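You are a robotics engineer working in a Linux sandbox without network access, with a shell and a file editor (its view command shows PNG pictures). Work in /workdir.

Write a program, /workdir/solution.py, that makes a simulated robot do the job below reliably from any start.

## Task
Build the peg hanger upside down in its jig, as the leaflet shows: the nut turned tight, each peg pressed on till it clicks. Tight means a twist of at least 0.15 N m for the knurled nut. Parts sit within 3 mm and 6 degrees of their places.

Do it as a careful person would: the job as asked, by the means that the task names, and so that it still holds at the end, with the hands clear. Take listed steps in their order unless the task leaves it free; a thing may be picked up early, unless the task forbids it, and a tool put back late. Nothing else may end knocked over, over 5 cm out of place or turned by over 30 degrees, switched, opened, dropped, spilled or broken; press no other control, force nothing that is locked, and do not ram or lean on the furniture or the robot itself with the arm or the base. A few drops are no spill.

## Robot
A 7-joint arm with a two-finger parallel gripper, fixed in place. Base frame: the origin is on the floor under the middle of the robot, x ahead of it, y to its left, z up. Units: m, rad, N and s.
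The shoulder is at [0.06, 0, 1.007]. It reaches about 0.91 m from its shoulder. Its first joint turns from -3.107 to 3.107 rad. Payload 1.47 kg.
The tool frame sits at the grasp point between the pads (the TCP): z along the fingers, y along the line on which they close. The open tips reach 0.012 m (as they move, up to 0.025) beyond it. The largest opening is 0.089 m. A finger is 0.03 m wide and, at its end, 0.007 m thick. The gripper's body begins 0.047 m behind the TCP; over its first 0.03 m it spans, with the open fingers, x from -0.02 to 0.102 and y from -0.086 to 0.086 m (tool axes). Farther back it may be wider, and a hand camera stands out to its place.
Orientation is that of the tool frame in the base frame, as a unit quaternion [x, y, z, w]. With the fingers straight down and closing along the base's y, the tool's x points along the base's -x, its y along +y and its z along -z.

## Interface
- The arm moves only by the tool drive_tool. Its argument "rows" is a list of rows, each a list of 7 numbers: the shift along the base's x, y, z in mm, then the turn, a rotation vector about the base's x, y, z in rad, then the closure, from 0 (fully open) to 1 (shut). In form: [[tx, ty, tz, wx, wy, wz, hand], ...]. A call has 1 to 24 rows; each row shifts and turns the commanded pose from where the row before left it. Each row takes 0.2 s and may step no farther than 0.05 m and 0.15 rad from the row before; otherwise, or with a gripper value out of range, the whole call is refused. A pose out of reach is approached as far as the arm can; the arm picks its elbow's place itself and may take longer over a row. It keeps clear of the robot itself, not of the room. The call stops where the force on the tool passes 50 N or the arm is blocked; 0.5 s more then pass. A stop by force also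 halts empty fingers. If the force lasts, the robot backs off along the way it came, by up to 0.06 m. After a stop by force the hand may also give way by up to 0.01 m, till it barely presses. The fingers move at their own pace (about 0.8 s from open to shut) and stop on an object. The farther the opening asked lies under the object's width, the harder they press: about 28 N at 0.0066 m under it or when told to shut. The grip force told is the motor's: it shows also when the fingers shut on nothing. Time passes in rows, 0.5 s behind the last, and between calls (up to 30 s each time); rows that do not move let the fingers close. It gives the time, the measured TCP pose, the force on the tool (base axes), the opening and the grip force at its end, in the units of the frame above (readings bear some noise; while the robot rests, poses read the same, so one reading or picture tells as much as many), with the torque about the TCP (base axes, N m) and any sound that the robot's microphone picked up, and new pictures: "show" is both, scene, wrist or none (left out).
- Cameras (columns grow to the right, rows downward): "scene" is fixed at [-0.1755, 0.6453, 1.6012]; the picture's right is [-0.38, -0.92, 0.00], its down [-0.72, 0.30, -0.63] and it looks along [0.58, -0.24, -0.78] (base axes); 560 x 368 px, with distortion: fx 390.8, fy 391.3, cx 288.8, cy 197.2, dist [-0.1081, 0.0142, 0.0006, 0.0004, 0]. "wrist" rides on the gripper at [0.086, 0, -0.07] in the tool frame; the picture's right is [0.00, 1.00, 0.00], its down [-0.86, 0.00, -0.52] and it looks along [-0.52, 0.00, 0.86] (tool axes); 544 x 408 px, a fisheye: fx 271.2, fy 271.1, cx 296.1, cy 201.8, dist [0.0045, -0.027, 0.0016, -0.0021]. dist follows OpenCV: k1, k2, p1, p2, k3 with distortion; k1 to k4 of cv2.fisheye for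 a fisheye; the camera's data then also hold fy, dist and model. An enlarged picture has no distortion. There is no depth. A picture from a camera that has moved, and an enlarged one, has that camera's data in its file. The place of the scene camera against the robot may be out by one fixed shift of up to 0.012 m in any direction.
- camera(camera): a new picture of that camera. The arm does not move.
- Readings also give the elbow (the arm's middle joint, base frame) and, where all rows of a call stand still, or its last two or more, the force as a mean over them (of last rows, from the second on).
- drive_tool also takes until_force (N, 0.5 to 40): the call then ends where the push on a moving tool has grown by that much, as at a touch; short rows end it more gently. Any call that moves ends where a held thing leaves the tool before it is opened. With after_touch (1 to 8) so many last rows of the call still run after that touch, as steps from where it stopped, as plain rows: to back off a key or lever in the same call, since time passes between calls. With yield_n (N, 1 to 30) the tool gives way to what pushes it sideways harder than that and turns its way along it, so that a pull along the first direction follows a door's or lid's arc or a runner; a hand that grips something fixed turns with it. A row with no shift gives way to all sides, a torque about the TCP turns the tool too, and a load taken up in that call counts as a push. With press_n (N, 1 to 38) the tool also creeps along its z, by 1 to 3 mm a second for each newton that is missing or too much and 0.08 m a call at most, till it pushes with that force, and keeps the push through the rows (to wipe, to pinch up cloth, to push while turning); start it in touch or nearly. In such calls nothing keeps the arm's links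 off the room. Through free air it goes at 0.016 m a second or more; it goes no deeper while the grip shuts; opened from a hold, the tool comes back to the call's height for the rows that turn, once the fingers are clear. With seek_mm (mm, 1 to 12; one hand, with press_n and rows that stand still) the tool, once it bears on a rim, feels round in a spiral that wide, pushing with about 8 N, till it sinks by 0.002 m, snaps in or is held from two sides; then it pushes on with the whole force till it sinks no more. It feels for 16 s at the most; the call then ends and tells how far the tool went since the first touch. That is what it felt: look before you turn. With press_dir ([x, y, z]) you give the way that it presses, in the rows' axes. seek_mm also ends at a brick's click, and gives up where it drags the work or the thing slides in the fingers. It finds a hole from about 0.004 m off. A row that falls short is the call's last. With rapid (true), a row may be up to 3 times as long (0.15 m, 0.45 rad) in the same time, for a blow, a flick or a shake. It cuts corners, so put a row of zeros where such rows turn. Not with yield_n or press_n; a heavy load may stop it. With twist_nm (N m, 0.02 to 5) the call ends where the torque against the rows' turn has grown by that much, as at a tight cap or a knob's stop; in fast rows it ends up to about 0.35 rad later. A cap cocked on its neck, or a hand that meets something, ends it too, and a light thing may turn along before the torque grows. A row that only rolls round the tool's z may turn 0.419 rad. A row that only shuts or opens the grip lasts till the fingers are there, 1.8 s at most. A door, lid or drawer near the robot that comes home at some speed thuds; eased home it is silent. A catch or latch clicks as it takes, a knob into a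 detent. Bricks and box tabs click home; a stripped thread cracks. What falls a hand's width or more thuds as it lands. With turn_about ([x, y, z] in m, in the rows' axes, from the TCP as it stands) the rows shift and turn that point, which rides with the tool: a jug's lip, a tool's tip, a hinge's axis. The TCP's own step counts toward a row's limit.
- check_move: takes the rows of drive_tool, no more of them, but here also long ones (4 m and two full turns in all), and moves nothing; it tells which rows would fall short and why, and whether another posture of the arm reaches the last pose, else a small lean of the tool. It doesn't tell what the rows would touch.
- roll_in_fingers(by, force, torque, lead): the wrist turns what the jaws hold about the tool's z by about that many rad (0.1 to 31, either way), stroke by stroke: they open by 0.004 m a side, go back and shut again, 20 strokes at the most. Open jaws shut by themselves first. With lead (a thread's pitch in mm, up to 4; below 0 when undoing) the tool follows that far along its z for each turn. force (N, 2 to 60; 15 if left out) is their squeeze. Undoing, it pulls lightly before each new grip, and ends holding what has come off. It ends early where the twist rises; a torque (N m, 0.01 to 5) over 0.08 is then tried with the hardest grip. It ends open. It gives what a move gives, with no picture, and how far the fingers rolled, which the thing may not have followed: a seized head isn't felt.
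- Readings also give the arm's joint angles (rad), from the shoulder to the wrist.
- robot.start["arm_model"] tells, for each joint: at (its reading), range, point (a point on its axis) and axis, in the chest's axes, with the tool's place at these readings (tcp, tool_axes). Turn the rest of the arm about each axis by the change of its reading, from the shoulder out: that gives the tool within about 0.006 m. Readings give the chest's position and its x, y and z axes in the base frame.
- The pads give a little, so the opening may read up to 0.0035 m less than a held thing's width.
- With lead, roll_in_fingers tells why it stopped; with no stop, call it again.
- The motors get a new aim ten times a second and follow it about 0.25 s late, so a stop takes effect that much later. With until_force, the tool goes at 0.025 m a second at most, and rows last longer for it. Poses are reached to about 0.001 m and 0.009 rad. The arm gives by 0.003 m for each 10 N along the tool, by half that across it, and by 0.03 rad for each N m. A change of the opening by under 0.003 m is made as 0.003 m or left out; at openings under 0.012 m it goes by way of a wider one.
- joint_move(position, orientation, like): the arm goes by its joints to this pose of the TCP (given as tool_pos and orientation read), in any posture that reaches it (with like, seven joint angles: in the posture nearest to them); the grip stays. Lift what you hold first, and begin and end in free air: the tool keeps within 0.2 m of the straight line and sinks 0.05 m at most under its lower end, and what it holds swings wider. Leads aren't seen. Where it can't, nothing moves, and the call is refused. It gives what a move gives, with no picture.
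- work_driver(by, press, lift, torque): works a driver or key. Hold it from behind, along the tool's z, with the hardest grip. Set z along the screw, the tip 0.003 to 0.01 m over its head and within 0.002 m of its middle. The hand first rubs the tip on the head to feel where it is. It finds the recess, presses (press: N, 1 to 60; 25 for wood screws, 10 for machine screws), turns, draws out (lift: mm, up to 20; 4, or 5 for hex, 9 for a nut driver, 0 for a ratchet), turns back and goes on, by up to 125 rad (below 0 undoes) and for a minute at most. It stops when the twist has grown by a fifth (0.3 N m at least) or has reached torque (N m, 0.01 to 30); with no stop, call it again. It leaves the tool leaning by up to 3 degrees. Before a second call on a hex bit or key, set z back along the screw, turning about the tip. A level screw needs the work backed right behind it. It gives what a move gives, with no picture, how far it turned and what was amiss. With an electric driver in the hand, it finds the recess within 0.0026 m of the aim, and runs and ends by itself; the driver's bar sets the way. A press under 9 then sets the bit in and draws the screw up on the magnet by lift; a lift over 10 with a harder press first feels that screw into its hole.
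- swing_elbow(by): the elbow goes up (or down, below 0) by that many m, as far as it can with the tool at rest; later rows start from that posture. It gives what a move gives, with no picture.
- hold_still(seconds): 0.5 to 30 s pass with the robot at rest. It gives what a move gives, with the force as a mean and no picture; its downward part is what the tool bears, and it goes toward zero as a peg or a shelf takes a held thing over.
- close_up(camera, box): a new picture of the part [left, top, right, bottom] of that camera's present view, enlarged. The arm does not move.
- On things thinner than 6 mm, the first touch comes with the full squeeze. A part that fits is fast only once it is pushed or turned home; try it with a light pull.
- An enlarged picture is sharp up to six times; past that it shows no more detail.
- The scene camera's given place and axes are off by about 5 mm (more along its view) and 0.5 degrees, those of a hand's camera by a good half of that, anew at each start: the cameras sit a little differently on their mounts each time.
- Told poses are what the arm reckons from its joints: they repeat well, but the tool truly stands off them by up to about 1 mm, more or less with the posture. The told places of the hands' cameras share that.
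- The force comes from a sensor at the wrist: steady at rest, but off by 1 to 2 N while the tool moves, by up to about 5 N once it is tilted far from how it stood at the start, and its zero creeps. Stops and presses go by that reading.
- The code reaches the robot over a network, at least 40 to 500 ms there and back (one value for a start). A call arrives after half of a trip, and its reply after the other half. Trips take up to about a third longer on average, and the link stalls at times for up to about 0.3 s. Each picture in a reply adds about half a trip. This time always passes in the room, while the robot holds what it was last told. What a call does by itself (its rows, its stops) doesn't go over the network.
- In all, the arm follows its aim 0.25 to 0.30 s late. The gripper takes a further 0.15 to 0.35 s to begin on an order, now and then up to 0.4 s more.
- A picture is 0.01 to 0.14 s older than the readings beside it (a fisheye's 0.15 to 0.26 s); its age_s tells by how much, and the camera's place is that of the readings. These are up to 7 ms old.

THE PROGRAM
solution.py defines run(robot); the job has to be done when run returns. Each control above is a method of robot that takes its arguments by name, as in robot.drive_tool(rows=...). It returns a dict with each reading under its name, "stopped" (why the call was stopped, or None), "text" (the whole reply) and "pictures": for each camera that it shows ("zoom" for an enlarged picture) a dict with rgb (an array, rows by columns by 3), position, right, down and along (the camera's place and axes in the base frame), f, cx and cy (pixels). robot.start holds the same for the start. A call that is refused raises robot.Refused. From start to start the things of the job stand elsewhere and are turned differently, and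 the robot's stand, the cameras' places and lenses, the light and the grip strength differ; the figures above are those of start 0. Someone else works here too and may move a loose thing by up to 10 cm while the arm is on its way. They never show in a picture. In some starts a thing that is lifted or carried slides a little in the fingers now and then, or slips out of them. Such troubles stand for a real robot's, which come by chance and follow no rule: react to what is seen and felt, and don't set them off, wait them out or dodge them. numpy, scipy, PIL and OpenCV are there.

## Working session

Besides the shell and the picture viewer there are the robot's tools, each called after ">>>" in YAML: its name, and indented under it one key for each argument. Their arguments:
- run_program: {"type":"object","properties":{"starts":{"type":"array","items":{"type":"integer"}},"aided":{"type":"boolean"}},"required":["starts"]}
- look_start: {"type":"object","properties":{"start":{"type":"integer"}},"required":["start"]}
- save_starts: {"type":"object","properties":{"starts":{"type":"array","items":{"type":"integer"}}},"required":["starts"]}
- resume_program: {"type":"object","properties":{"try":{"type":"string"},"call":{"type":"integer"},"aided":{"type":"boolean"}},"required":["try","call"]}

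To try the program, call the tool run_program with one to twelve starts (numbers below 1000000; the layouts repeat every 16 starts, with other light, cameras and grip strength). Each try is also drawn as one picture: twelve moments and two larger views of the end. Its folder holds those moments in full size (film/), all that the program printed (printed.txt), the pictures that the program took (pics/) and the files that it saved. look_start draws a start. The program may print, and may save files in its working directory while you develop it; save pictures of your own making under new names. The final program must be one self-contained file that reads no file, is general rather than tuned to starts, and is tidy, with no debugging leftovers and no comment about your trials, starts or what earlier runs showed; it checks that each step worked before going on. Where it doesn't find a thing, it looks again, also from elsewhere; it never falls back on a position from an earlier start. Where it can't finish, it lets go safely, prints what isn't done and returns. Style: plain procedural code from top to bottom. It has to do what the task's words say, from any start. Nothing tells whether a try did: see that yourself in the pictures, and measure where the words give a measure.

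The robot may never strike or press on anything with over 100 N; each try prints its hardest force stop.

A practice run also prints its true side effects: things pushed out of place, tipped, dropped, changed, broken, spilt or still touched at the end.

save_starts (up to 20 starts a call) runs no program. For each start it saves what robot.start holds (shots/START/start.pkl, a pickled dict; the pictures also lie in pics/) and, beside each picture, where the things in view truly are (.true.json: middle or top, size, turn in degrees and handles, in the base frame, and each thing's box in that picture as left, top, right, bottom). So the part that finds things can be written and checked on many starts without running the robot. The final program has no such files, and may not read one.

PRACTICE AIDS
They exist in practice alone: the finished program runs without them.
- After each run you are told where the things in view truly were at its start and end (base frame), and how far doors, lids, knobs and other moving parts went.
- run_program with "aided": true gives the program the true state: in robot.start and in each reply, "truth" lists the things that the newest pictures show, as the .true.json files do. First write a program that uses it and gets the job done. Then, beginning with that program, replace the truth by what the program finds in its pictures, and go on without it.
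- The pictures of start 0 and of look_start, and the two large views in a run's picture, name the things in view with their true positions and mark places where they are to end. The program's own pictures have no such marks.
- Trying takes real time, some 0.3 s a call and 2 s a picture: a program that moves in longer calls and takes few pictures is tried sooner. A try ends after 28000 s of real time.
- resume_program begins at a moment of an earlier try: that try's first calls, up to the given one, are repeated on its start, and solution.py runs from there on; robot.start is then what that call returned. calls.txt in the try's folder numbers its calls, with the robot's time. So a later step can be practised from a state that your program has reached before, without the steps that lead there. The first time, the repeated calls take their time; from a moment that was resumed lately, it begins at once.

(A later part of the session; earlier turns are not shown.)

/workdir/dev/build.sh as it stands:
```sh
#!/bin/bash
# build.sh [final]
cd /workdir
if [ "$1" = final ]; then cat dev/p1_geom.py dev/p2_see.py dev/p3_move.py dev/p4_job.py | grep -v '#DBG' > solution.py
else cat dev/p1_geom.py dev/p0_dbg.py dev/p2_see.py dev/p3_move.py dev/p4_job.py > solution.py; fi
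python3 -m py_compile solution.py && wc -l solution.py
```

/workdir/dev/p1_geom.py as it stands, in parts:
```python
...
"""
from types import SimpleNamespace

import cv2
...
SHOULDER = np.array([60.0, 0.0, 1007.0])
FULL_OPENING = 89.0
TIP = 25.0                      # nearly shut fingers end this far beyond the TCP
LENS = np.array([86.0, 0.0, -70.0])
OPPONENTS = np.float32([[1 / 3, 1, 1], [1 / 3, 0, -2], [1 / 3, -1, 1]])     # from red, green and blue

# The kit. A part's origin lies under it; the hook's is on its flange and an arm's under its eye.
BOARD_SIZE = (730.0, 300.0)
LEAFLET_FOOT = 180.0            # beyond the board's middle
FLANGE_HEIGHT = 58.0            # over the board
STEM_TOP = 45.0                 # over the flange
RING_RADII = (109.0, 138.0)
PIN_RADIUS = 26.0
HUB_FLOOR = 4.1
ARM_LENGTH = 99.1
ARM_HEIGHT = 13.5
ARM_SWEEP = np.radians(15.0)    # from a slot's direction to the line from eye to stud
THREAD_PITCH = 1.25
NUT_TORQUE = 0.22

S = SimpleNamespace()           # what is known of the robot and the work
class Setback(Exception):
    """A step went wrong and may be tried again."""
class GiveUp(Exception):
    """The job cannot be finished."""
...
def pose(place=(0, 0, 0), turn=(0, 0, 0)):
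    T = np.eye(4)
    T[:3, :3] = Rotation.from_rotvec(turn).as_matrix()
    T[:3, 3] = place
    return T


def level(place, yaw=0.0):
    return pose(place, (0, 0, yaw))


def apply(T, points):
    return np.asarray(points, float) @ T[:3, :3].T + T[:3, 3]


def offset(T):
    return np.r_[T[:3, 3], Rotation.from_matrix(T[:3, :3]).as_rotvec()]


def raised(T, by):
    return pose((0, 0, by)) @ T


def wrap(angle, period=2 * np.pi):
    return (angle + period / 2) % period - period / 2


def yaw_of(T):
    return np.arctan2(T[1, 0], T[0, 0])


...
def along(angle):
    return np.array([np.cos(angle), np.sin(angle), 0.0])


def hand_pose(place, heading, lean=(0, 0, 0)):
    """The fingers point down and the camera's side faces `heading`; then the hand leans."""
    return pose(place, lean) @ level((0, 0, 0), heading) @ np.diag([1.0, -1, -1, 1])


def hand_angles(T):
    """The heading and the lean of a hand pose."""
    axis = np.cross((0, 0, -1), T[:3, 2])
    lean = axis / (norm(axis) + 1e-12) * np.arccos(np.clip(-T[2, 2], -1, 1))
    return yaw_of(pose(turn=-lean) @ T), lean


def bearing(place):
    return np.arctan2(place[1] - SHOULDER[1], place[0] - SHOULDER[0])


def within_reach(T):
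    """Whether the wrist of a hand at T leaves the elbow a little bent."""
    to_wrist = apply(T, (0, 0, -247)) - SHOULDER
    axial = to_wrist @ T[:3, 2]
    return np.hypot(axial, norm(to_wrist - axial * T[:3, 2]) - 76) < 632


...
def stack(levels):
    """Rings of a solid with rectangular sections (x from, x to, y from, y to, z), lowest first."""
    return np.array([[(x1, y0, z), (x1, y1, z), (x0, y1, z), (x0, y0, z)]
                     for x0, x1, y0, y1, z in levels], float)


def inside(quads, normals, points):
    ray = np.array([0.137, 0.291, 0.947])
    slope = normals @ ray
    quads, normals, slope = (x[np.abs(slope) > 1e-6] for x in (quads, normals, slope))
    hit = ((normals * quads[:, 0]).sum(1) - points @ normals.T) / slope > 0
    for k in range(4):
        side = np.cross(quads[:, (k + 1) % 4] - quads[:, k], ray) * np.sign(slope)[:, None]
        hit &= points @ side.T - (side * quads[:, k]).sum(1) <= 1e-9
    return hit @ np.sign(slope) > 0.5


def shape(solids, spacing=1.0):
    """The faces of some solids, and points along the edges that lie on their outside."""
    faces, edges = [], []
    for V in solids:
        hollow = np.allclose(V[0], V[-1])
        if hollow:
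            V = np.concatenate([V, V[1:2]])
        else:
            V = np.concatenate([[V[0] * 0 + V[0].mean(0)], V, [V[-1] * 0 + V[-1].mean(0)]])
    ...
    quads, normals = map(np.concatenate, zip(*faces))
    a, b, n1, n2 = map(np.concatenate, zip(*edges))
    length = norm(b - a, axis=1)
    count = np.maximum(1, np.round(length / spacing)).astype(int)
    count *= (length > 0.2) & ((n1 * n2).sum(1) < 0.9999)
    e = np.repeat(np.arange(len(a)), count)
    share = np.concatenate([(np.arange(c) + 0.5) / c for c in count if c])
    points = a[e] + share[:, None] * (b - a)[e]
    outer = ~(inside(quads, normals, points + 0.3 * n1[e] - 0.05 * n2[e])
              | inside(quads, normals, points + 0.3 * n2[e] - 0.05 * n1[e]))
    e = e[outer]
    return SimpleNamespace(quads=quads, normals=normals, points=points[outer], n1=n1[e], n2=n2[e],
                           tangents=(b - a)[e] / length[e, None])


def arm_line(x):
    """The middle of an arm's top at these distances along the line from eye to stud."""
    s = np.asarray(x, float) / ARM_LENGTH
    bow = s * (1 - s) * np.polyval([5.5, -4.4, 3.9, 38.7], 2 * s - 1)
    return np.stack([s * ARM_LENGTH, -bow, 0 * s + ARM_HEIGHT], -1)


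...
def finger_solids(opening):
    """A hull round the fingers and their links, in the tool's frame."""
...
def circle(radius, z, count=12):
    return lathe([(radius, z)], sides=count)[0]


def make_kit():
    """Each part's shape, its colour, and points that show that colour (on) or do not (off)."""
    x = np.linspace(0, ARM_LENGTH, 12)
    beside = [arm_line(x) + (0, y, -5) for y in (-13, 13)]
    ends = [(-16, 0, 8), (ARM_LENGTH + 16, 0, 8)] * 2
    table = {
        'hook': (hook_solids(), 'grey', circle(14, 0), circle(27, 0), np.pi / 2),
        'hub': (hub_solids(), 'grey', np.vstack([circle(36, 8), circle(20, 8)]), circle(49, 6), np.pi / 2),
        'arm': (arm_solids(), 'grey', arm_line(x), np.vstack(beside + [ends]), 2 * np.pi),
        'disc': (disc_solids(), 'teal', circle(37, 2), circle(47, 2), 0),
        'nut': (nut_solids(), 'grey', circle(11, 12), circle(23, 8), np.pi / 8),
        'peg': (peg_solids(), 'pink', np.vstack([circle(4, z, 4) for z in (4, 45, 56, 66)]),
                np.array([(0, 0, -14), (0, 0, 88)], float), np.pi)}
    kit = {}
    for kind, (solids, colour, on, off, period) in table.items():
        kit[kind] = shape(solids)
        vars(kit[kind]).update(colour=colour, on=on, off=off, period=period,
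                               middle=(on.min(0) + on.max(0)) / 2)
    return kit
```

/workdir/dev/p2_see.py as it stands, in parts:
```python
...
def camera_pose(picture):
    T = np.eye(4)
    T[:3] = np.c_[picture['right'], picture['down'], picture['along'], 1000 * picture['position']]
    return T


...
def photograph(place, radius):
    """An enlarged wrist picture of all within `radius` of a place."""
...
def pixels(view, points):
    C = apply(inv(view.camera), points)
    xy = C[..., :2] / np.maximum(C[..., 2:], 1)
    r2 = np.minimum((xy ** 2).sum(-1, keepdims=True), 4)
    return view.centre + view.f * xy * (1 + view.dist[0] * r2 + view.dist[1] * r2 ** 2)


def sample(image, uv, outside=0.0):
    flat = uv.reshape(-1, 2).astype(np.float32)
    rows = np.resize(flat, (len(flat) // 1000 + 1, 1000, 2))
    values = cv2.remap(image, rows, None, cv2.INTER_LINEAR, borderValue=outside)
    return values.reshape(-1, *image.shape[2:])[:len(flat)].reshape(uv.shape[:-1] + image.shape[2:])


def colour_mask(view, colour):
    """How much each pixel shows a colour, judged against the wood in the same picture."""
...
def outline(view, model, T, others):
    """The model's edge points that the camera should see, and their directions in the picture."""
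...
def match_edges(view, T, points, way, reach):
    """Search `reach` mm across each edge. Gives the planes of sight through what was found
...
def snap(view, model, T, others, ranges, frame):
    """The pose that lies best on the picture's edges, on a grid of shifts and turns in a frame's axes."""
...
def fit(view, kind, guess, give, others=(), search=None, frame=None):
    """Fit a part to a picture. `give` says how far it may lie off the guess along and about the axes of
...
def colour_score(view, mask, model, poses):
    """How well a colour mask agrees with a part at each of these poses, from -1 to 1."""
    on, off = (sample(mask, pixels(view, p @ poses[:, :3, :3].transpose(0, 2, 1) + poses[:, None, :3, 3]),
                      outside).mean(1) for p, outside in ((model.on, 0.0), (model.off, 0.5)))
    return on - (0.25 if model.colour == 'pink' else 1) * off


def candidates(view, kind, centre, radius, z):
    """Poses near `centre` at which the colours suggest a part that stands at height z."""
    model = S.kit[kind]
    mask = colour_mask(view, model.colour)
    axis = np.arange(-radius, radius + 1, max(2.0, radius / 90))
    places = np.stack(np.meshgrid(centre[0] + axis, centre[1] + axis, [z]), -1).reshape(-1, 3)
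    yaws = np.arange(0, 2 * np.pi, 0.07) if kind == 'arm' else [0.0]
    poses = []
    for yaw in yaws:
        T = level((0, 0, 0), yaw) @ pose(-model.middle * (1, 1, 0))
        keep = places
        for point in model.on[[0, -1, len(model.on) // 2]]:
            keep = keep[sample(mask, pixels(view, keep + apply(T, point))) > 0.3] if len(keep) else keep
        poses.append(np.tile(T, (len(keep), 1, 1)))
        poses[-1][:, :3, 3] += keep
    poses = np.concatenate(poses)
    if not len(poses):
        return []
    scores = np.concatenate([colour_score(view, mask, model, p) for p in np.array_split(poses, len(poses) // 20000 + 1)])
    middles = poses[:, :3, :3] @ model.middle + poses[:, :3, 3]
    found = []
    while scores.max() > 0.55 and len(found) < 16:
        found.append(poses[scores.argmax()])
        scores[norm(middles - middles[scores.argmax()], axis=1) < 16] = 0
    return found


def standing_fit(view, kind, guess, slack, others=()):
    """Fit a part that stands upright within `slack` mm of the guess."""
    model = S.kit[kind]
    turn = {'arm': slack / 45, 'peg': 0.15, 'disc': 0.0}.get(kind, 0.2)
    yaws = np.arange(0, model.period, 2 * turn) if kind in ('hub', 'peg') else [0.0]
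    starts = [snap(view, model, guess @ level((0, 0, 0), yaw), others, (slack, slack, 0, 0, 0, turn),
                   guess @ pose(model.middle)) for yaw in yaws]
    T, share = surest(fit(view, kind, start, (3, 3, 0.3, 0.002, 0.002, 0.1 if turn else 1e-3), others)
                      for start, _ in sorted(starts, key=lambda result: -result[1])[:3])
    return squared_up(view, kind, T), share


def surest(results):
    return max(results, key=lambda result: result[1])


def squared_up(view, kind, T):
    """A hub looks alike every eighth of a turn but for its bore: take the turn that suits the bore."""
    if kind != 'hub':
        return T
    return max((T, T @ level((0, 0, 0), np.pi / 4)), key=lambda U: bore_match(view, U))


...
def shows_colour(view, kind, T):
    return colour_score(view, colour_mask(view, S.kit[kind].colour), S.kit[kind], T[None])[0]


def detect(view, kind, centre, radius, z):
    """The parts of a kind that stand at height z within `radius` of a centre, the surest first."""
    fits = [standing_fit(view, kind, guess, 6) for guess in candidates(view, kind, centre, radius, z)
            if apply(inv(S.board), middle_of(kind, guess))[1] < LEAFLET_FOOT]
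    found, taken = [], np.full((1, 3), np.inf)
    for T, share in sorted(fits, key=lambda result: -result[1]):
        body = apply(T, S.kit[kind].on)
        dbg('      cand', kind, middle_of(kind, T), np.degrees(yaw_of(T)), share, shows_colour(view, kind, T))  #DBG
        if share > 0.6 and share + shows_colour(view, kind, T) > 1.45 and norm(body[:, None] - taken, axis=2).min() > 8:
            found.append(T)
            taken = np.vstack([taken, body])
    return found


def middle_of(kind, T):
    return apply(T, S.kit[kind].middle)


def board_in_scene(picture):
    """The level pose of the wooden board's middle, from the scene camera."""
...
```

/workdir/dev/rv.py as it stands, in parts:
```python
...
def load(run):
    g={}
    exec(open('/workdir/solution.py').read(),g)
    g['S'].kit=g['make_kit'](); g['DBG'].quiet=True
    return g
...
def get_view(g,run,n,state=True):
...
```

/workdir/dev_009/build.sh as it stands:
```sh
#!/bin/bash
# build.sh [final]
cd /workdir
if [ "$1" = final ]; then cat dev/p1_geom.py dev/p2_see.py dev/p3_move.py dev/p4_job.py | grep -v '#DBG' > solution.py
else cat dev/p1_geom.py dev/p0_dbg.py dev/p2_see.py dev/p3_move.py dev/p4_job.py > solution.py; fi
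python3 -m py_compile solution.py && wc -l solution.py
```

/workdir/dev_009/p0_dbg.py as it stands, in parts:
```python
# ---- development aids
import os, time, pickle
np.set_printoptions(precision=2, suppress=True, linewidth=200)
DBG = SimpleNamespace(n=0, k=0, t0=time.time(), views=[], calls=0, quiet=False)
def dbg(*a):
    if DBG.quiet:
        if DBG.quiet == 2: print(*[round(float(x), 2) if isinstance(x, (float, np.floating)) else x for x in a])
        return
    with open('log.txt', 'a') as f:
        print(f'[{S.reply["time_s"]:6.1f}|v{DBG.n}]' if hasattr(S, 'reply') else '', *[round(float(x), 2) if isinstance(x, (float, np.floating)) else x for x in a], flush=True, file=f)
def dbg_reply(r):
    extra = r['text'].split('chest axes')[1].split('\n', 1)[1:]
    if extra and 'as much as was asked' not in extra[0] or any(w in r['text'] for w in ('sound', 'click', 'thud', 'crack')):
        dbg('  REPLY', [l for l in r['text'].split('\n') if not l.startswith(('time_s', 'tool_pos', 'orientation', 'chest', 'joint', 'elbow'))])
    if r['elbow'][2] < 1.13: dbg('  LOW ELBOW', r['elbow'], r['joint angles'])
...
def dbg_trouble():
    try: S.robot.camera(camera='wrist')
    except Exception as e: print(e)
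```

```bash
cd /workdir && python3 - <<'EOF'
s=open('dev/p2_see.py').read()
old=s[s.index('def candidates'):s.index('def standing_fit')]
new='''def patch(centre, radius):
    """A level grid of places round a centre."""
    axis = np.arange(-radius, radius + 1, 2.0)
    return np.stack(np.meshgrid(axis, axis, [0]), -1).reshape(-1, 3) + centre


def candidates(view, kind, places):
    """Poses at which the colours suggest a part that stands over one of the places."""
    model = S.kit[kind]
    mask = colour_mask(view, model.colour)
    poses = []
    for yaw in np.arange(0, 2 * np.pi, 0.07) if kind == 'arm' else [0.0]:
        T = level((0, 0, 0), yaw) @ pose(-model.middle * (1, 1, 0))
        keep = places
        for point in model.on[[0, -1, len(model.on) // 2]]:
            keep = keep[sample(mask, pixels(view, keep + apply(T, point))) > 0.3]
        poses.append(np.tile(T, (len(keep), 1, 1)))
        poses[-1][:, :3, 3] += keep
    poses = np.concatenate(poses)
    batches = np.array_split(poses, len(poses) // 20000 + 1)
    scores = np.concatenate([colour_score(view, mask, model, batch) for batch in batches])
    middles = poses[:, :3, :3] @ model.middle + poses[:, :3, 3]
    found = []
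    while scores.max(initial=0) > 0.55 and len(found) < 16:
        found.append(poses[scores.argmax()])
        scores[norm(middles - middles[scores.argmax()], axis=1) < 16] = 0
    return found


'''
s=s.replace(old,new)
old=s[s.index('def detect'):s.index('def middle_of')]
new='''def behind_work(view, place):
    """Whether the camera sees a place past something that is already built."""
    eye = view.camera[:3, 3]
    sight = (place - eye) / norm(place - eye)
    return any(norm(np.cross(apply(T, S.kit[kind].on) - eye, sight), axis=1).min() < 14 for kind, T in S.built)


def detect(view, kind, centre, radius):
    """The loose parts of a kind that stand on the board or the table within `radius` of a centre."""
    places = patch(centre, radius)
    u, v, _ = apply(inv(S.board), places).T
    places[:, 2] = S.board[2, 3] - BOARD_SIZE[2] * ((np.abs(u) > BOARD_SIZE[0] / 2) | (np.abs(v) > BOARD_SIZE[1] / 2))
    guesses = candidates(view, kind, places[(v < LEAFLET_FOOT) | (np.abs(u) > LEAFLET_WIDTH / 2)])
    fits = [standing_fit(view, kind, guess, 6) for guess in guesses if not behind_work(view, middle_of(kind, guess))]
    found, taken = [], np.full((1, 3), np.inf)
    for T, share in sorted(fits, key=lambda result: -result[1]):
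        body = apply(T, S.kit[kind].on)
        apart = norm(body[:, None] - taken, axis=2).min() > 8
        dbg('      cand', kind, middle_of(kind, T), np.degrees(yaw_of(T)), share, shows_colour(view, kind, T))  #DBG
        if apart and share > 0.6 and share + shows_colour(view, kind, T) > 1.45:
            found.append(T)
            taken = np.vstack([taken, body])
    return found


'''
s=s.replace(old,new)
open('dev/p2_see.py','w').write(s)
s=open('dev/p1_geom.py').read()
s=s.replace("BOARD_SIZE = (730.0, 300.0)\nLEAFLET_FOOT = 180.0            # beyond the board's middle\n","BOARD_SIZE = (730.0, 300.0, 18.0)\nLEAFLET_FOOT = 180.0            # beyond the board's middle\nLEAFLET_WIDTH = 460.0\n")
s=s.replace("NUT_TORQUE = 0.22","NUT_SEAT = 35.0                 # over the flange\nNUT_TORQUE = 0.25               # N m")
open('dev/p1_geom.py','w').write(s)
EOF
cat > dev/p3_move.py <<'EOF'
# ---------------------------------------------------------------- moving

def note(reply):
    """Take in the readings of a reply."""
    S.tool = pose(1000 * np.array(reply['tool_pos']), Rotation.from_quat(reply['orientation']).as_rotvec())
    S.opening = 1000 * reply['grip_width']
    S.roll = -reply['joint angles'][6]
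    S.clicked |= bool(re.search('heard:.*(snap|click)', reply['text']))
    S.reply = reply  #DBG
    S.force = np.array(reply['ft_force'])  #DBG
    dbg_reply(reply)  #DBG
    return reply['stopped']


def rows_between(start, goal, heading, step):
    """Rows from one hand pose to another, the way round that the last joint allows."""
    lean, (new_heading, new_lean) = hand_angles(start)[1], hand_angles(goal)
    turn = wrap(new_heading - heading)
    twist = heading + turn - bearing(goal[:3, 3])
    if abs(twist) > np.pi + (0.3 if abs(turn) < 0.4 else 0):
        turn -= np.sign(twist) * 2 * np.pi
    shift = goal[:3, 3] - start[:3, 3]
    count = int(max(norm(shift) / step, np.hypot(turn, norm(new_lean - lean)) / 0.14)) + 1
    path = [hand_pose((0, 0, 0), heading + s * turn, lean + s * (new_lean - lean))[:3, :3]
            for s in np.linspace(0, 1, count + 1)]
    rows = [[*shift / count, *Rotation.from_matrix(b @ a.T).as_rotvec()] for a, b in zip(path, path[1:])]
    return rows, heading + turn


def drive(rows, **how):
    """Run rows with the present grip. Gives the reason if they were stopped."""
    for first in range(0, len(rows), 24):
        batch = [[float(v) for v in (*row, S.closure)] for row in rows[first:first + 24]]
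        stopped = note(S.robot.drive_tool(rows=batch, **how))
        if S.held is not None and (S.opening < 3 or 'left the tool' in str(stopped)):
            S.aim, S.doubt, S.held = S.tool, (S.tool @ S.held)[:3, 3], None
            raise Setback(f'the {S.kind} slipped out of the fingers')
        if stopped:
            return stopped
    return None


def move(*goals, step=45.0):
    """Drive the hand through poses in free air."""
    heading = bearing(S.aim[:3, 3]) + S.roll
    heading += wrap(hand_angles(S.aim)[0] - heading)
    rows = []
    for start, goal in zip((S.aim, *goals), goals):
        more, heading = rows_between(start, goal, heading, step)
        rows += more
    if norm(rows[-1][:3]) > 4 or norm(rows[-1][3:]) > 0.02:
        rows.append(REST)
    stopped = drive(rows)
    miss = S.tool[:3, 3] - goals[-1][:3, 3]
    S.aim = S.tool if stopped or norm(miss) > 2.5 else pose(0.25 * miss) @ goals[-1]
    if norm(miss) > 2.5: dbg('   MISS', miss, stopped)  #DBG
    if stopped or norm(miss) > 8:
        raise Setback(f'the arm did not get there ({stopped})')


def feel(shift, force, step):
    """Shift the hand until it meets a force. Gives whether it did."""
    shift = np.asarray(shift, float)
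    count = min(24, int(norm(shift) / step) + 1)
    stopped = drive([[*shift / count, 0, 0, 0]] * count, until_force=force)
    if stopped:
        shift = shift * (shift @ (S.tool - S.aim)[:3, 3]) / (shift @ shift)
    S.aim = S.tool if stopped and 'measured' in stopped else pose(shift) @ S.aim
    return bool(stopped)


def seek(force):
    """Feel round on a rim until the held part drops in."""
    drive([REST] * 3, press_n=force, seek_mm=3)
    S.aim = S.tool
    dbg('   SEEK', S.reply['text'].split('chest axes')[1][50:])  #DBG


def set_opening(opening):
    S.closure = float(np.clip(1 - opening / FULL_OPENING, 0, 1))
    drive([REST])


def travel(goal, opening=None):
    """Go up over everything on the board, across, and down to the goal."""
    hang = TIP + 3
    if S.held is not None:
        hang = max(hang, apply(S.held, S.kit[S.kind].points)[:, 2].max())
    height = S.skyline + hang + 16
    if opening is not None:
        S.closure = 1 - opening / FULL_OPENING
    move(*[raised(T, height - T[2, 3]) for T in (S.aim, goal) if T[2, 3] < height - 1], goal)


def line_up(goal):
    """Go to a pose and trim it until the held part stands plumb over its place."""
    trim = np.zeros(3)
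    for _ in range(3):
        move(pose(trim) @ goal)
        miss = ((goal - S.tool) @ S.held)[:3, 3] * (1, 1, 0)
        dbg('   line_up miss', miss)  #DBG
        if norm(miss) < 0.6:
            break
        trim += 0.55 * miss


def let_go(rise):
    """Open a little and draw the fingers off what they held."""
    S.held = None
    set_opening(S.opening + 14)
    move(S.aim @ pose((0, 0, -rise)), step=15)


def pulled_in(hand):
    """A hand pose, brought nearer to the robot if it is out of reach."""
    for _ in range(60):
        if not within_reach(hand):
            hand = pose(-5 * along(bearing(hand[:3, 3]))) @ hand
    return hand


EOF
cat > dev/p4_job.py <<'EOF'
# ---------------------------------------------------------------- finding the jig and the parts

def flange_in(view, guess):
    """Where the hook's flange lies, by the place and size of its white spot."""
    mask = (colour_mask(view, 'grey') > 0.5).astype(np.uint8)
    _, labels, stats, centres = cv2.connectedComponentsWithStats(mask)
    for T in sorted(candidates(view, 'hook', patch(guess[:3, 3], 130)), key=lambda T: norm((T - guess)[:3, 3])):
        u, v = pixels(view, T[:3, 3]).astype(int)
        spot = labels[np.clip(v, 0, len(labels) - 1), np.clip(u, 0, len(labels[0]) - 1)]
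        ray = np.r_[(centres[spot] - view.centre) / view.f, 1]
        depth = 20.5 * view.f * np.sqrt(np.pi * abs(view.camera[2, :3] @ ray) / stats[spot, cv2.CC_STAT_AREA])
        place = apply(view.camera, depth * ray)
        if spot and abs(place[2] - guess[2, 3]) < 90:
            return level(place, yaw_of(guess))
    raise Setback('the hook is not to be seen')


def solve_mount(sightings):
    """The hook's pose and the wrist camera's true seat that best explain all sightings of the hook."""
    def unpack(x):
        return S.hook @ level(x[:3], x[3] / 100), pose(LENS + x[4:7], x[7:] / 100) @ pose(-LENS)

    def misfit(x):
        hook, mount = unpack(x)
        parts = [w * (apply(inv(view.tool @ mount @ view.told) @ hook, points) * planes).sum(1)
                 for view, points, planes, w in sightings]
        return np.concatenate(parts + [x[4:7] / 30, x[7:] / 5])

    S.hook, S.mount = unpack(least_squares(misfit, np.zeros(10), loss='soft_l1', f_scale=0.3).x)


def find_jig():
    """Find the hook in its jig, and calibrate the wrist camera on it from several sides."""
    S.mount = np.eye(4)
    start = S.robot.camera(camera='scene') if S.tries else S.robot.start
    guess = raised(board_in_scene(start['pictures']['scene']), FLANGE_HEIGHT)
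    out = bearing(guess[:3, 3])
    S.skyline = guess[2, 3] + 120
    travel(hand_pose(guess[:3, 3] + (0, 0, 230) - 50 * along(out), out + wrap(0.8 * S.tries, 3)), FULL_OPENING)
    S.hook = flange_in(photograph(guess[:3, 3], 150), guess)
    dbg('first hook', S.hook[:3, 3])  #DBG
    note(S.robot.swing_elbow(by=0.3))
    model, sightings = S.kit['hook'], []
    for twist, pitch, back, height in ((-0.6, 0, 60, 130), (-2.2, 0, 0, 100), (-0.8, 0.35, 0, 95),
                                       (0.6, -0.35, 30, 100), (2.0, 0, 40, 95)):
        heading = out + twist
        place = S.hook[:3, 3] + (0, 0, height) - back * along(heading)
        move(hand_pose(place, heading, pitch * along(heading + np.pi / 2)))
        view = photograph(apply(S.hook, (0, 0, 15)), 48)
        T = S.hook
        if not sightings:
            spots = candidates(view, 'hook', patch(T[:3, 3], 30))
            T = level(spots[0][:3, 3], yaw_of(T)) if spots else T
        T, _ = snap(view, model, T, (), (8, 8, 0 if sightings else 8, 0, 0, 0), T)
        T, share = fit(view, 'hook', T, (5, 5, 10, 0.01, 0.01, 0.05), search=(2, 2, 3, 0, 0, 0))
        if share > 0.5:
            points, way = outline(view, model, T, ())
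            planes, _, clear = match_edges(view, T, points, way, 0.6)
            sightings.append((view, points, planes, np.sqrt(clear * 30 / len(points))))
            solve_mount(sightings)
        elif not sightings:
            break
        dbg('hook', share, S.hook[:3, 3], np.degrees(yaw_of(S.hook)), 'mount', apply(S.mount, LENS) - LENS, Rotation.from_matrix(S.mount[:3, :3]).as_rotvec() * 100)  #DBG
    if len(sightings) < 4:
        raise Setback('the hook could not be measured')
    S.built = [('hook', S.hook)]
    S.skyline = S.hook[2, 3] + STEM_TOP + 8
    S.board = raised(S.hook, -FLANGE_HEIGHT)
    if S.board[:3, 1] @ along(out) < 0:
        S.board = S.board @ level((0, 0, 0), np.pi)         # y points to the leaflet


def survey(place, twist=0.0):
    """Look down on the board round a place and bring the list of loose parts there up to date."""
    centre = np.r_[place[:2], S.board[2, 3]]
    out = bearing(centre)
    heading = out + wrap(yaw_of(S.board) + twist - out, np.pi)
    travel(pulled_in(hand_pose(centre + (0, 0, 240) - 25 * along(heading), heading)), FULL_OPENING)
    view = photograph(centre, 185)
    for kind, known in S.loose.items():
        found = detect(view, kind, centre, 170)
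        seen = [middle_of(kind, T) for T in found]
        S.loose[kind] = found + [T for T in known if not is_near(middle_of(kind, T), [centre], 130)
                                 and not is_near(middle_of(kind, T), seen, 15)]
        if found: dbg('survey', kind, len(found), [(*np.round(middle_of(kind, T)[:2]).tolist(), round(np.degrees(yaw_of(T)))) for T in found])  #DBG
    S.doubt = None


def is_near(place, others, distance):
    """How many of some places lie within a distance of this one."""
    return sum(norm((place - other)[:2]) < distance for other in others)


def survey_board():
    for end in sorted(apply(S.board, [(-260, 0, 0), (260, 0, 0)]), key=lambda end: norm(end - S.tool[:3, 3])):
        survey(end)
    S.dowels = [T[:3, 3] for T in S.loose['peg']]


def find_loose(kind):
    """The loose part of a kind that is the easiest to take. If none is known, search for one."""
    def misses(T):
        return is_near(middle_of(kind, T), S.misses, 15)

    def effort(T):
        return 1000 * misses(T) + 100 * max(0, 2 - plan_grip(kind, T)[1]) + norm(middle_of(kind, T) - SHOULDER)

    if S.doubt is not None:
        survey(S.doubt)
    spots = [(260, 0), (-260, 0), (0, 0), (-420, -40), (-330, 150), (330, 150), (420, -40)]
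    for twist, patience in ((0.0, 2), (1.2, 6)):
        for u, v in spots:
            if not any(misses(T) < patience for T in S.loose[kind]):
                survey(apply(S.board, (u, v, 0)), twist)
    if not S.loose[kind]:
        raise GiveUp(f'no loose {kind} is to be found')
    return min(S.loose[kind], key=effort)


# ---------------------------------------------------------------- picking up and putting down

GRIPS = {   # where the fingertips go in the part's frame, its width there, and the opening to come with
    'hub': ((0, 0, 17.5), 26.0, 44.0),
    'arm': ((38, -8.5, 2.5), 9.0, 24.0),
    'disc': ((0, 0, 5.0), 35.0, 54.0),
    'nut': ((0, 0, 2.5), 32.5, 50.0),
    'peg': ((0, 0, 36.0), 12.0, 30.0)}


def obstacles(but=None):
    """Points on the things that the hand must keep off."""
    ring = np.vstack([circle(r, FLANGE_HEIGHT + HUB_FLOOR, 72) for r in RING_RADII])
    leaflet = [(u, LEAFLET_FOOT + 0.5 * z, z)
               for u in np.linspace(-0.5, 0.5, 24) * LEAFLET_WIDTH for z in range(0, 240, 20)]
    things = S.built + [(kind, T) for kind in S.loose for T in S.loose[kind] if T is not but]
    return np.vstack([apply(S.board, ring), apply(S.board, leaflet)]
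                     + [apply(T, S.kit[kind].points[::12]) for kind, T in things])


def clearance(hand, opening, points):
    """How near the hand comes to any of the points on its way down to a pose."""
    x, y, z = apply(inv(hand), points).T
    y, edge = np.abs(y), opening / 2
    boxes = ((-15, 15, edge - 8, edge + 7, TIP), (-15, 15, 0, edge + 14, TIP - 11),
             (-20, 20, 0, edge + 28, TIP - 34), (-20, 102, 0, 86, -47))
    return np.min([np.maximum.reduce([x0 - x, x - x1, y0 - y, y - y1, z - z1]) for x0, x1, y0, y1, z1 in boxes])


def twist_cost(hand):
    """How far the last joint has to turn for a hand pose, and how near its ends that takes it."""
    roll = wrap(hand_angles(hand)[0] - bearing(hand[:3, 3]))
    return abs(roll - S.roll) + 0.7 * abs(roll)


def plan_grip(kind, T):
    """The hand pose to take a part with, and its room: clear of the neighbours, in reach, and upright."""
    tips, _, opening = GRIPS[kind]
    if kind == 'arm':
        chord = arm_line(tips[0] - 15) - arm_line(tips[0] + 15)
        headings = [yaw_of(T) + np.arctan2(chord[1], chord[0])]
    else:
        headings = yaw_of(T) + np.arange(0, 6.2, np.pi if kind == 'peg' else np.pi / 8)
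    tips, points = apply(T, tips), obstacles(T)
    options = []
    for heading in headings:
        axis = along(bearing(tips) - np.pi / 2)
        if kind != 'arm':
            axis = along(heading + np.pi / 2) * np.sign(axis @ along(heading + np.pi / 2))
        for lean in np.arange(0, 0.75, 0.03):
            hand = hand_pose(tips + (0, 0, 15 * np.sin(lean)), heading, lean * axis) @ pose((0, 0, -TIP))
            if within_reach(hand):
                break
        room = clearance(hand, opening, points)
        options.append((twist_cost(hand) + 20 * lean + max(0, 8 - room), hand, room))
    return min(options, key=lambda option: option[0])[1:]


def grasp(kind, T):
    """Come down on a part from just above it and close the fingers on it."""
    tips, width, opening = GRIPS[kind]
    hand, room = plan_grip(kind, T)
    dbg('   grip', kind, 'room', room, 'lean', norm(hand_angles(hand)[1]))  #DBG
    depth = S.kit[kind].points[:, 2].max() - tips[2] + 6
    above = max(depth + 12, 0.8 * (S.aim - hand)[2, 3])
    S.closure = 1 - opening / FULL_OPENING
    move(hand @ pose((0, 0, -above)), hand @ pose((0, 0, -depth)))
    if feel((hand - S.aim)[:3, 3], 5, 4.5):
        short = norm((S.tool - hand)[:3, 3])
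        move(raised(S.aim, 1.5))
        if short > 4:
            raise Setback(f'the fingers met something on the way to the {kind}')
    set_opening(0)
    dbg('   gripped', S.opening, S.reply['grasp_force'], S.force)  #DBG
    if not width - 5 < S.opening < width + 3:
        set_opening(opening)
        raise Setback(f'the fingers did not close on the {kind}')
    held = inv(S.tool) @ T
    pinch, roll = apply(held, tips), np.arctan2(held[1, 2], -held[2, 2])
    S.kind, S.held = kind, pose(pinch * (1, 0, 1), (-roll, 0, 0)) @ pose(-pinch) @ held    # the pads square it


def pick(kind):
    """Have a part of a kind in the fingers: look at a loose one from close by, and take it."""
    if S.held is not None:
        return
    old = find_loose(kind)
    middle, opening = middle_of(kind, old), GRIPS[kind][2]
    look = pulled_in(plan_grip(kind, old)[0] @ pose((-35, 0, -48)))
    S.loose[kind] = [T for T in S.loose[kind] if T is not old]
    if clearance(look, opening, obstacles()) < 5:
        look = raised(look, 35)
    S.doubt = middle
    S.misses.append(middle)
    travel(look, opening)
    view = photograph(middle, {'nut': 32, 'peg': 40, 'arm': 62}.get(kind, 54))
    near = [(S.kit[k], T) for k in S.loose for T in S.loose[k] if norm((T - old)[:3, 3]) < 80]
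    T, share = standing_fit(view, kind, old, 6, near)
    dbg('   close look', share, shows_colour(view, kind, T), change(old, T))  #DBG
    if share < 0.62 or shows_colour(view, kind, T) < 0.4:
        raise Setback(f'the {kind} is not where it was')
    grasp(kind, T)
    S.doubt = None
    S.misses.pop()


def measure_hold(view):
    """Measure how the part lies in the fingers: it may have sagged, or slid in some other way."""
    guess, pads = view.tool @ S.held, view.tool @ pose((0, 0, TIP - 8))
    T, share = surest(fit(view, S.kind, guess, (0.5, 0.5, 3, 0.01, 0.03, 0.02), (), search, pads)
                      for search in (None, (0, 0, 10, 0, 0, 0)))
    slid, slid_share = fit(view, S.kind, guess, (5, 0.5, 5, 0.01, 0.1, 0.05), (), (8, 0, 10, 0, 0.2, 0), pads)
    dbg('   hold', share, change(pads, T @ inv(guess) @ pads), 'slid', slid_share, change(pads, slid @ inv(guess) @ pads), 'opening', S.opening)  #DBG
    if slid_share > share + 0.05:
        T, share = slid, slid_share
    if share < 0.6:
        raise Setback(f'the {S.kind} cannot be made out in the fingers')
    S.held = inv(view.tool) @ squared_up(view, S.kind, T)


def change(a, b):  #DBG
    return offset(inv(a) @ b) * (1, 1, 1, 57.3, 57.3, 57.3)  #DBG


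def hand_for(seat):
    """The hand pose that puts the held part at a seat, or at one that is alike and turns the wrist less."""
    yaws = np.arange(0, 6.2, S.kit[S.kind].period)
    return min((seat @ level((0, 0, 0), yaw) @ inv(S.held) for yaw in yaws), key=twist_cost)


def gap_to(seat):
    return (S.tool @ S.held - seat)[2, 3]


def built(*kinds):
    return [(S.kit[kind], T) for kind, T in S.built if kind in kinds]


def in_hand():
    return [(S.kit[S.kind], S.tool @ S.held)]


def set_down(seat, lead_in, force):
    """Lower the held part onto its seat, which it begins to meet `lead_in` mm above."""
    line_up(raised(hand_for(seat), lead_in + 2.5))
    feel((0, 0, -gap_to(seat) - 4), force, 1.5)
    dbg('   set_down gap', gap_to(seat), 'lateral', (S.tool @ S.held - seat)[:2, 3], 'force', S.force, S.reply['stopped'])  #DBG
    if gap_to(seat) > 2.5:
        seek(8)
        feel((0, 0, -max(gap_to(seat), 0) - 4), force, 1.5)
        dbg('   after seek gap', gap_to(seat), 'lateral', (S.tool @ S.held - seat)[:2, 3], 'force', S.force, S.reply['stopped'])  #DBG
    if gap_to(seat) > 2.5:
        move(raised(S.aim, lead_in + 8 - gap_to(seat)), step=5)
        raise Setback(f'the {S.kind} did not go down')


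def look_at(kind, seat, search):
    """Where a part that was just let go lies, at or near its seat."""
    for _ in range(2):
        view = photograph(apply(seat, S.kit[kind].middle * (0.7, 1, 1)), 55)
        T, share = surest(fit(view, kind, seat, (2, 2, 4, 0.05, 0.08, 0.1), built('hub', 'arm'), ranges)
                          for ranges in (None, search))
        dbg('   placed', kind, share, change(seat, T))  #DBG
        if share > 0.6:
            return T
        move(raised(S.aim @ pose((-25, 0, 0)), 20))
    S.doubt = seat[:3, 3]
    raise Setback(f'the {kind} is not to be seen at its place')


def leave(seat, lead_in):
    """Let go of the part and see that it sits at its seat. If it does not, take it up again."""
    kind = S.kind
    let_go(32)
    T = look_at(kind, seat, (2, 2, 8, 0, 0.12, 0))
    ends = apply(T, S.kit[kind].on) - apply(seat, S.kit[kind].on)
    if np.abs(ends[:, 2]).max() > 3 or norm((T - seat)[:2, 3]) > 3:
        grasp(kind, T)
        move(raised(S.aim, lead_in + 8), step=5)
        raise Setback(f'the {kind} did not sit right')
    S.built.append((kind, T))
    return T


def put_aside():
    """Stand the held part on a free spot of the board."""
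    taken = np.vstack([obstacles(), *S.dowels])[:, :2]
    spots = apply(S.board, [(u, v, 0) for u in (-300, -260, -220, 220, 260, 300) for v in range(-80, 81, 40)])
    spot = max(spots, key=lambda s: min(norm(taken - s[:2], axis=1).min(), 75) - 0.02 * norm(s - SHOULDER))
    yaw = yaw_of(hand_pose(spot, bearing(spot)) @ S.held)
    travel(raised(level(spot, yaw) @ pose(-S.kit[S.kind].middle * (1, 1, 0)) @ inv(S.held), 20))
    feel((0, 0, -35), 4, 2)
    S.doubt = spot
    let_go(48)


# ---------------------------------------------------------------- the steps of the leaflet

def fit_hub():
    pick('hub')
    travel(raised(hand_for(S.hook), STEM_TOP + 14))
    measure_hold(photograph(apply(S.tool @ S.held, (0, 0, 10)), 50))
    set_down(S.hook, STEM_TOP, 7)
    T = leave(S.hook, STEM_TOP)
    S.hub = level((*T[:2, 3], S.hook[2, 3]), yaw_of(T))


def arm_seat(slot):
    """Slots are counted round the hub from the one that points most nearly at the robot."""
    first = round(wrap(bearing(S.hook[:3, 3]) + np.pi - yaw_of(S.hook)) / (np.pi / 4))
    return S.hub @ level((0, 0, HUB_FLOOR), (first + slot) * np.pi / 4) @ level((PIN_RADIUS, 0, 0), ARM_SWEEP)


def fit_arm(slot):
    pick('arm')
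    travel(raised(hand_for(arm_seat(slot)), 25 + 3 * S.tries))
    view = photograph(apply(arm_seat(slot), (-10, 0, 15)), 50)
    measure_hold(view)
    hub, share = fit(view, 'hub', S.hub, (1, 1, 0.5, 0.002, 0.002, 0.05), built('arm') + in_hand(),
                     (2, 2, 0, 0, 0, 0.12))
    dbg('   hub', share, change(S.hub, hub))  #DBG
    if share < 0.6:
        raise Setback('the slot cannot be made out')
    S.hub = level((*hub[:2, 3], S.hook[2, 3]), yaw_of(hub))
    set_down(arm_seat(slot), 12, 5)
    T = leave(arm_seat(slot), 12)
    S.arms[slot] = level((*T[:2, 3], S.hook[2, 3] + HUB_FLOOR), yaw_of(T))


def fit_disc():
    pick('disc')
    seat = raised(S.hub, HUB_FLOOR + ARM_HEIGHT)
    travel(raised(hand_for(seat), 42))
    measure_hold(photograph(apply(S.tool @ S.held, (0, 0, 5)), 50))
    set_down(seat, 28, 7)
    S.disc = leave(seat, 28)


def start_nut():
    """Set the nut on the stem's tip. Gives the seat that it is to be turned down to."""
    pick('nut')
    travel(raised(hand_for(S.hub), STEM_TOP + 14 + 3 * S.tries))
    view = photograph(apply(S.hub, (0, 0, STEM_TOP - 5)), 50)
    measure_hold(view)
    disc, share = fit(view, 'disc', S.disc, (1, 1, 0.3, 0.002, 0.002, 0.001), in_hand(), (2, 2, 0, 0, 0, 0))
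    dbg('   disc', share, change(S.disc, disc), change(S.hook, disc))  #DBG
    tip = level((*(disc if share > 0.6 else S.hook)[:2, 3], S.hook[2, 3] + STEM_TOP))
    line_up(raised(hand_for(tip), 2.5))
    touched = feel((0, 0, -10), 5, 1)
    dbg('   nut touch', change(tip, S.tool @ S.held), S.force, touched)  #DBG
    if not touched:
        raise Setback('the nut did not meet the stem')
    return raised(tip, NUT_SEAT - STEM_TOP)


def turn_nut(way):
    """Turn the nut on (1) or off (-1) until the turning stops. Gives the reason."""
    for _ in range(4):
        stopped = note(S.robot.roll_in_fingers(by=31 * way, force=20, torque=NUT_TORQUE if way > 0 else 0.5,
                                               lead=THREAD_PITCH * way))
        S.aim, S.closure = S.tool, 1 - GRIPS['nut'][2] / FULL_OPENING
        dbg('   rolled', S.reply['text'].split('chest axes')[1][50:], S.tool[:3, 3], S.roll)  #DBG
        if stopped:
            break
    return str(stopped)


def fit_nut():
    seat = start_nut()
    for _ in range(3):
        held, S.held = S.held, None
        tight = 'torque asked' in turn_nut(1)
        move(raised(S.aim, 35), step=15)
        T = look_at('nut', seat, (1, 1, 10, 0, 0, 0.2))
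        if tight and (T - seat)[2, 3] < 2:
            S.built.append(('nut', T))
            return
        grasp('nut', T)
        if tight:                                           # it binds before it is down
            held, S.held = S.held, None
            turn_nut(-1)
            S.held, S.closure = held, 1.0
            feel((0, 0, 18), 10, 2)
            raise Setback('the nut went on askew')
    S.held = None
    set_opening(GRIPS['nut'][2])
    raise GiveUp('the nut does not get tight')


def peg_seat(slot):
    return level(apply(S.arms[slot], (ARM_LENGTH, 0, ARM_HEIGHT)), yaw_of(S.arms[slot]) - ARM_SWEEP)


def press_on(seat):
    """Press the held peg onto its stud, harder each time. Gives whether it is fast."""
    S.clicked = False
    for force in (14, 33, 40):
        feel((0, 0, -max(gap_to(seat), 0) - 0.3 * force - 4), force, 1.2)
        dbg('   press', force, change(seat, S.tool @ S.held), S.force, S.clicked, S.reply['stopped'])  #DBG
        if not S.clicked and force == 14 and gap_to(seat) > 6.2:      # it stands on the stud's tip
            seek(33)
            dbg('   after seek', change(seat, S.tool @ S.held), S.force, S.clicked)  #DBG
        if S.clicked or (force > 14 and gap_to(seat) > 6.2):
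            return S.clicked
    drive([[0, 0, -1, 0, 0, 0]] * 20)
    S.aim = S.tool
    dbg('   press plain', change(seat, S.tool @ S.held), S.force, S.clicked, S.reply['stopped'])  #DBG
    return S.clicked or (gap_to(seat) < 2.5 and feel((0, 0, 4), 4, 0.4))


def fit_peg(slot):
    pick('peg')
    travel(raised(hand_for(peg_seat(slot)), 23) @ pose((-24 - 5 * S.tries, 0, 0)))
    view = photograph(apply(S.tool @ S.held, (0, 0, 18)), 55)
    measure_hold(view)
    arm, share = fit(view, 'arm', S.arms[slot], (1, 1, 0.7, 0.002, 0.002, 0.05), built('peg', 'disc') + in_hand(),
                     (1.5, 1.5, 0, 0, 0, 0.14), S.hub)
    dbg('   stud', share, change(S.arms[slot] @ pose((ARM_LENGTH, 0, 0)), arm @ pose((ARM_LENGTH, 0, 0))))  #DBG
    if share < 0.7:
        raise Setback('the stud cannot be made out')
    S.arms[slot] = level(arm[:3, 3], yaw_of(arm))
    seat = peg_seat(slot)
    line_up(raised(hand_for(seat), 12))
    if not press_on(seat):
        feel((0, 0, 16), 25, 3)
        raise Setback('the peg did not click')
    S.built.append(('peg', S.tool @ S.held))
    S.skyline = seat[2, 3] + 72
    let_go(48)
    T, share = fit(photograph(apply(seat, (0, 0, 30)), 45), 'peg', seat, (1, 1, 3, 0.03, 0.03, 0.1), search=(2, 2, 6, 0, 0, 0))  #DBG
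    dbg('   peg', share, change(seat, T))  #DBG


def attempt(name, step, *args):
    """Do a step. After a setback try again, now and then with a fresh grip."""
    for S.tries in range(7):
        dbg('==', name, S.tries)  #DBG
        try:
            if S.tries in (3, 5) and S.held is not None:
                put_aside()
            return step(*args)
        except (Setback, S.robot.Refused) as setback:
            print(f'{name}: {setback}')
            dbg('!!', name, setback)  #DBG
            dbg_trouble()  #DBG
    raise GiveUp(f'{name} went wrong again and again')


def stand_clear():
    """Put down what is still held and lift the hand off the work."""
    try:
        if S.held is not None:
            put_aside()
        move(raised(S.aim, 60))
    except (Setback, S.robot.Refused) as setback:
        print(f'standing clear: {setback}')


def run(robot):
    S.robot, S.kit = robot, make_kit()
    S.loose = {kind: [] for kind in GRIPS}                  # poses of the parts that lie about
    S.built, S.arms, S.misses = [], {}, []
    S.held = None                                           # the held part's pose in the tool's frame
    S.doubt = None                                          # a place where things may not be as listed
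    S.closure, S.clicked = 0.0, False
    note(robot.start)
    S.aim = S.tool
    S.lens = inv(S.tool) @ camera_pose(robot.start['pictures']['wrist'])
    steps = [('finding the jig', find_jig), ('finding the parts', survey_board), ('hub', fit_hub)]
    steps += [(f'arm {slot + 1}', fit_arm, slot) for slot in range(8)]
    steps += [('clamp disc', fit_disc), ('nut', fit_nut)]
    steps += [(f'peg {slot + 1}', fit_peg, slot) for slot in range(8)]
    if SHORT: steps = steps[:11] + steps[13:]  #DBG
    try:
        while steps:
            attempt(*steps[0])
            del steps[0]
        print('The hanger is built.')
    except GiveUp as reason:
        print(f'Stopped, as {reason}. Not done: {", ".join(step[0] for step in steps)}.')
    stand_clear()
EOF
python3 - <<'EOF'
s=open('/workdir/dev/p1_geom.py').read()
s=s.replace("from types import SimpleNamespace\n","import re\nfrom types import SimpleNamespace\n")
s=s.replace("LENS = np.array([86.0, 0.0, -70.0])\n","LENS = np.array([86.0, 0.0, -70.0])\nREST = (0, 0, 0, 0, 0, 0)       # a row that stands still\n")
s=s.replace("circle(47, 2), 0),","circle(47, 2), np.pi / 8),")
open('/workdir/dev/p1_geom.py','w').write(s)
s=open('/workdir/dev/p0_dbg.py').read()
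s=s.replace("import os, time, pickle\n","import os, time, pickle\nSHORT = False\n")
open('/workdir/dev/p0_dbg.py','w').write(s)
EOF
dev/build.sh; python3 -m pyflakes solution.py 2>/dev/null
```

```text
1208 solution.py
```

```bash
cd /workdir && python3 - <<'EOF'
s=open('dev/p1_geom.py').read()
old=s[s.index('def inside'):s.index('def shape')]
new='''def inside(quads, normals, points):
    """Which points lie within some solids, by the faces that a ray from each point crosses."""
    ray = np.array([0.137, 0.291, 0.947])
    depth = np.zeros(len(points))
    for quad, normal in zip(quads, normals):
        way = np.sign(round(normal @ ray, 6))
        sides = way * np.cross(np.roll(quad, -1, 0) - quad, ray)
        within = (points @ sides.T - (sides * quad).sum(1) <= 1e-9).all(1)
        depth += way * (within & (way * (quad[0] - points) @ normal > 0))
    return depth > 0.5


'''
s=s.replace(old,new)
s=s.replace('''    outer = ~(inside(quads, normals, points + 0.3 * n1[e] - 0.05 * n2[e])
              | inside(quads, normals, points + 0.3 * n2[e] - 0.05 * n1[e]))
''','''    probes = np.vstack([points + 0.3 * n1[e] - 0.05 * n2[e], points + 0.3 * n2[e] - 0.05 * n1[e]])
    outer = ~inside(quads, normals, probes).reshape(2, -1).any(0)
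''')
open('dev/p1_geom.py','w').write(s)
EOF
cp solution.py /tmp/old.py; dev/build.sh
cat > dev/t_s.py <<'EOF'
import sys,resource; sys.path.insert(0,'dev')
from rv import *
def mem(t): print(t, resource.getrusage(resource.RUSAGE_SELF).ru_maxrss//1024, round(time.process_time(),1))
g=load(None); S=g['S']; g['DBG'].quiet=2
mem('kit')
globals().update({k:v for k,v in g.items() if k not in globals()})
t=time.time(); shape(finger_solids(30),50); print('fingers',time.time()-t)
v=get_view(g,'009_start5',8)
c=apply(S.board,(-260,0,0))
print(len(detect(v,'arm',c,170))); mem('det')
h={}; exec(open('/tmp/old.py').read(),h); k=h['make_kit']()
print({n:(len(k[n].points),len(S.kit[n].points)) for n in k})
EOF
python3 dev/t_s.py; python3 dev/rv.py 009_start5 1 p2 8
```

```text
1216 solution.py
kit 97 1.2
fingers 0.0054111480712890625
      cand arm [445.13 285.38 774.6 ] -88.13 0.95 0.99
      cand arm [480.22 285.41 774.6 ] -88.32 0.95 0.94
      cand arm [585.34 285.51 774.62] -88.16 0.93 0.99
      cand arm [340.11 285.43 774.56] -88.27 0.88 0.74
      cand arm [550.18 285.5  774.62] -88.12 0.84 0.93
      cand arm [375.03 285.38 774.57] -88.23 0.83 0.95
      cand arm [409.94 285.29 774.6 ] -87.88 0.74 0.95
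      cand arm [587.59 309.16 774.6 ] -100.37 0.58 0.83
      cand arm [587.65 264.13 774.59] -77.7 0.57 0.83
      cand arm [324.72 327.73 774.6 ] -79.99 0.56 0.44
      cand arm [515.21 289.41 774.59] -90.45 0.55 1.0
      cand arm [467.76 288.09 774.6 ] 67.32 0.53 0.57
      cand arm [504.07 290.43 774.61] 109.72 0.52 0.48
      cand arm [591.45 325.51 774.6 ] -106.84 0.49 0.64
      cand arm [537.38 287.72 774.59] 69.38 0.48 0.57
      cand arm [327.62 289.06 774.61] 62.88 0.43 0.52
7
det 157 2.9
{'hook': (1104, 1104), 'hub': (4944, 4944), 'arm': (2216, 2216), 'disc': (2208, 2208), 'nut': (1104, 1104), 'peg': (1832, 1832)}
```

```bash
cd /workdir && python3 - <<'EOF'
s=open('dev/p2_see.py').read()
old='''        found.append(poses[scores.argmax()])
        scores[norm(middles - middles[scores.argmax()], axis=1) < 16] = 0
'''
new='''        near = norm(middles - middles[scores.argmax()], axis=1) < 16
        ties = np.flatnonzero(near & (scores > scores.max() - 0.02))
        found.append(poses[ties[norm(middles[ties] - middles[ties].mean(0), axis=1).argmin()]])
        scores[near] = 0
'''
assert old in s
open('dev/p2_see.py','w').write(s.replace(old,new))
EOF
dev/build.sh
cat > dev/t_s.py <<'EOF'
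import sys,resource; sys.path.insert(0,'dev')
from rv import *
g=load(None); S=g['S']; g['DBG'].quiet=True
globals().update({k:v for k,v in g.items() if k not in globals()})
log=[]
g['dbg']=lambda *a: log.append(a)
for run in ('009_start0','009_start3','009_start5','009_start6','008_start0','008_start5','008_start6'):
  for n in (7,8):
    try: v=get_view(g,run,n)
    except Exception as e: print(run,n,e); continue
    eye=v.camera[:3,3]
    c=min(apply(S.board,[(260,0,0),(-260,0,0)]),key=lambda c:norm(c-eye))
    out={}
    for k in GRIPS:
        log.clear(); f=detect(v,k,c,170); sh=sorted([round(a[4]+a[5],2) for a in log],reverse=True)
        if sh: out[k]=(len(f), float(sh[len(f)-1]) if f else None, float(sh[len(f)]) if len(sh)>len(f) else None)
    print(run,n,out)
EOF
python3 dev/t_s.py
```

```text
1218 solution.py
009_start0 7 {'hub': (1, 1.87, None), 'arm': (0, None, 0.8), 'disc': (1, 1.98, None), 'nut': (1, 1.75, None), 'peg': (8, 1.56, None)}
009_start0 8 {'arm': (8, 1.62, 1.05), 'nut': (0, None, 1.09)}
009_start3 7 {'hub': (1, 1.89, 1.09), 'arm': (0, None, 0.78), 'disc': (1, 1.98, None), 'nut': (1, 1.82, None), 'peg': (8, 1.64, None)}
009_start3 8 {'arm': (8, 1.61, 1.17), 'nut': (0, None, 1.16)}
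009_start5 7 {'hub': (1, 1.87, 0.93), 'disc': (1, 1.98, None), 'nut': (1, 1.83, None), 'peg': (8, 1.63, None)}
009_start5 8 {'arm': (8, 1.61, 1.41)}
009_start6 7 {'hub': (1, 1.87, 1.16), 'disc': (1, 1.98, None), 'nut': (1, 1.85, None), 'peg': (8, 1.53, None)}
009_start6 8 {'arm': (8, 1.61, 1.13), 'nut': (0, None, 1.08)}
008_start0 7 {'hub': (1, 1.85, None), 'arm': (0, None, 0.76), 'disc': (1, 1.98, None), 'nut': (1, 1.86, None), 'peg': (8, 1.57, None)}
008_start0 8 {'arm': (7, 1.65, 1.59), 'nut': (0, None, 1.13)}
008_start5 7 {'hub': (1, 1.86, 0.96), 'disc': (1, 1.99, None), 'nut': (1, 1.83, None), 'peg': (8, 1.63, None)}
008_start5 8 {'arm': (8, 1.6, 1.34)}
008_start6 7 {'hub': (1, 1.86, None), 'disc': (1, 1.98, None), 'nut': (1, 1.79, None), 'peg': (8, 1.58, None)}
008_start6 8 {'arm': (8, 1.6, 1.1), 'nut': (0, None, 1.16)}
```

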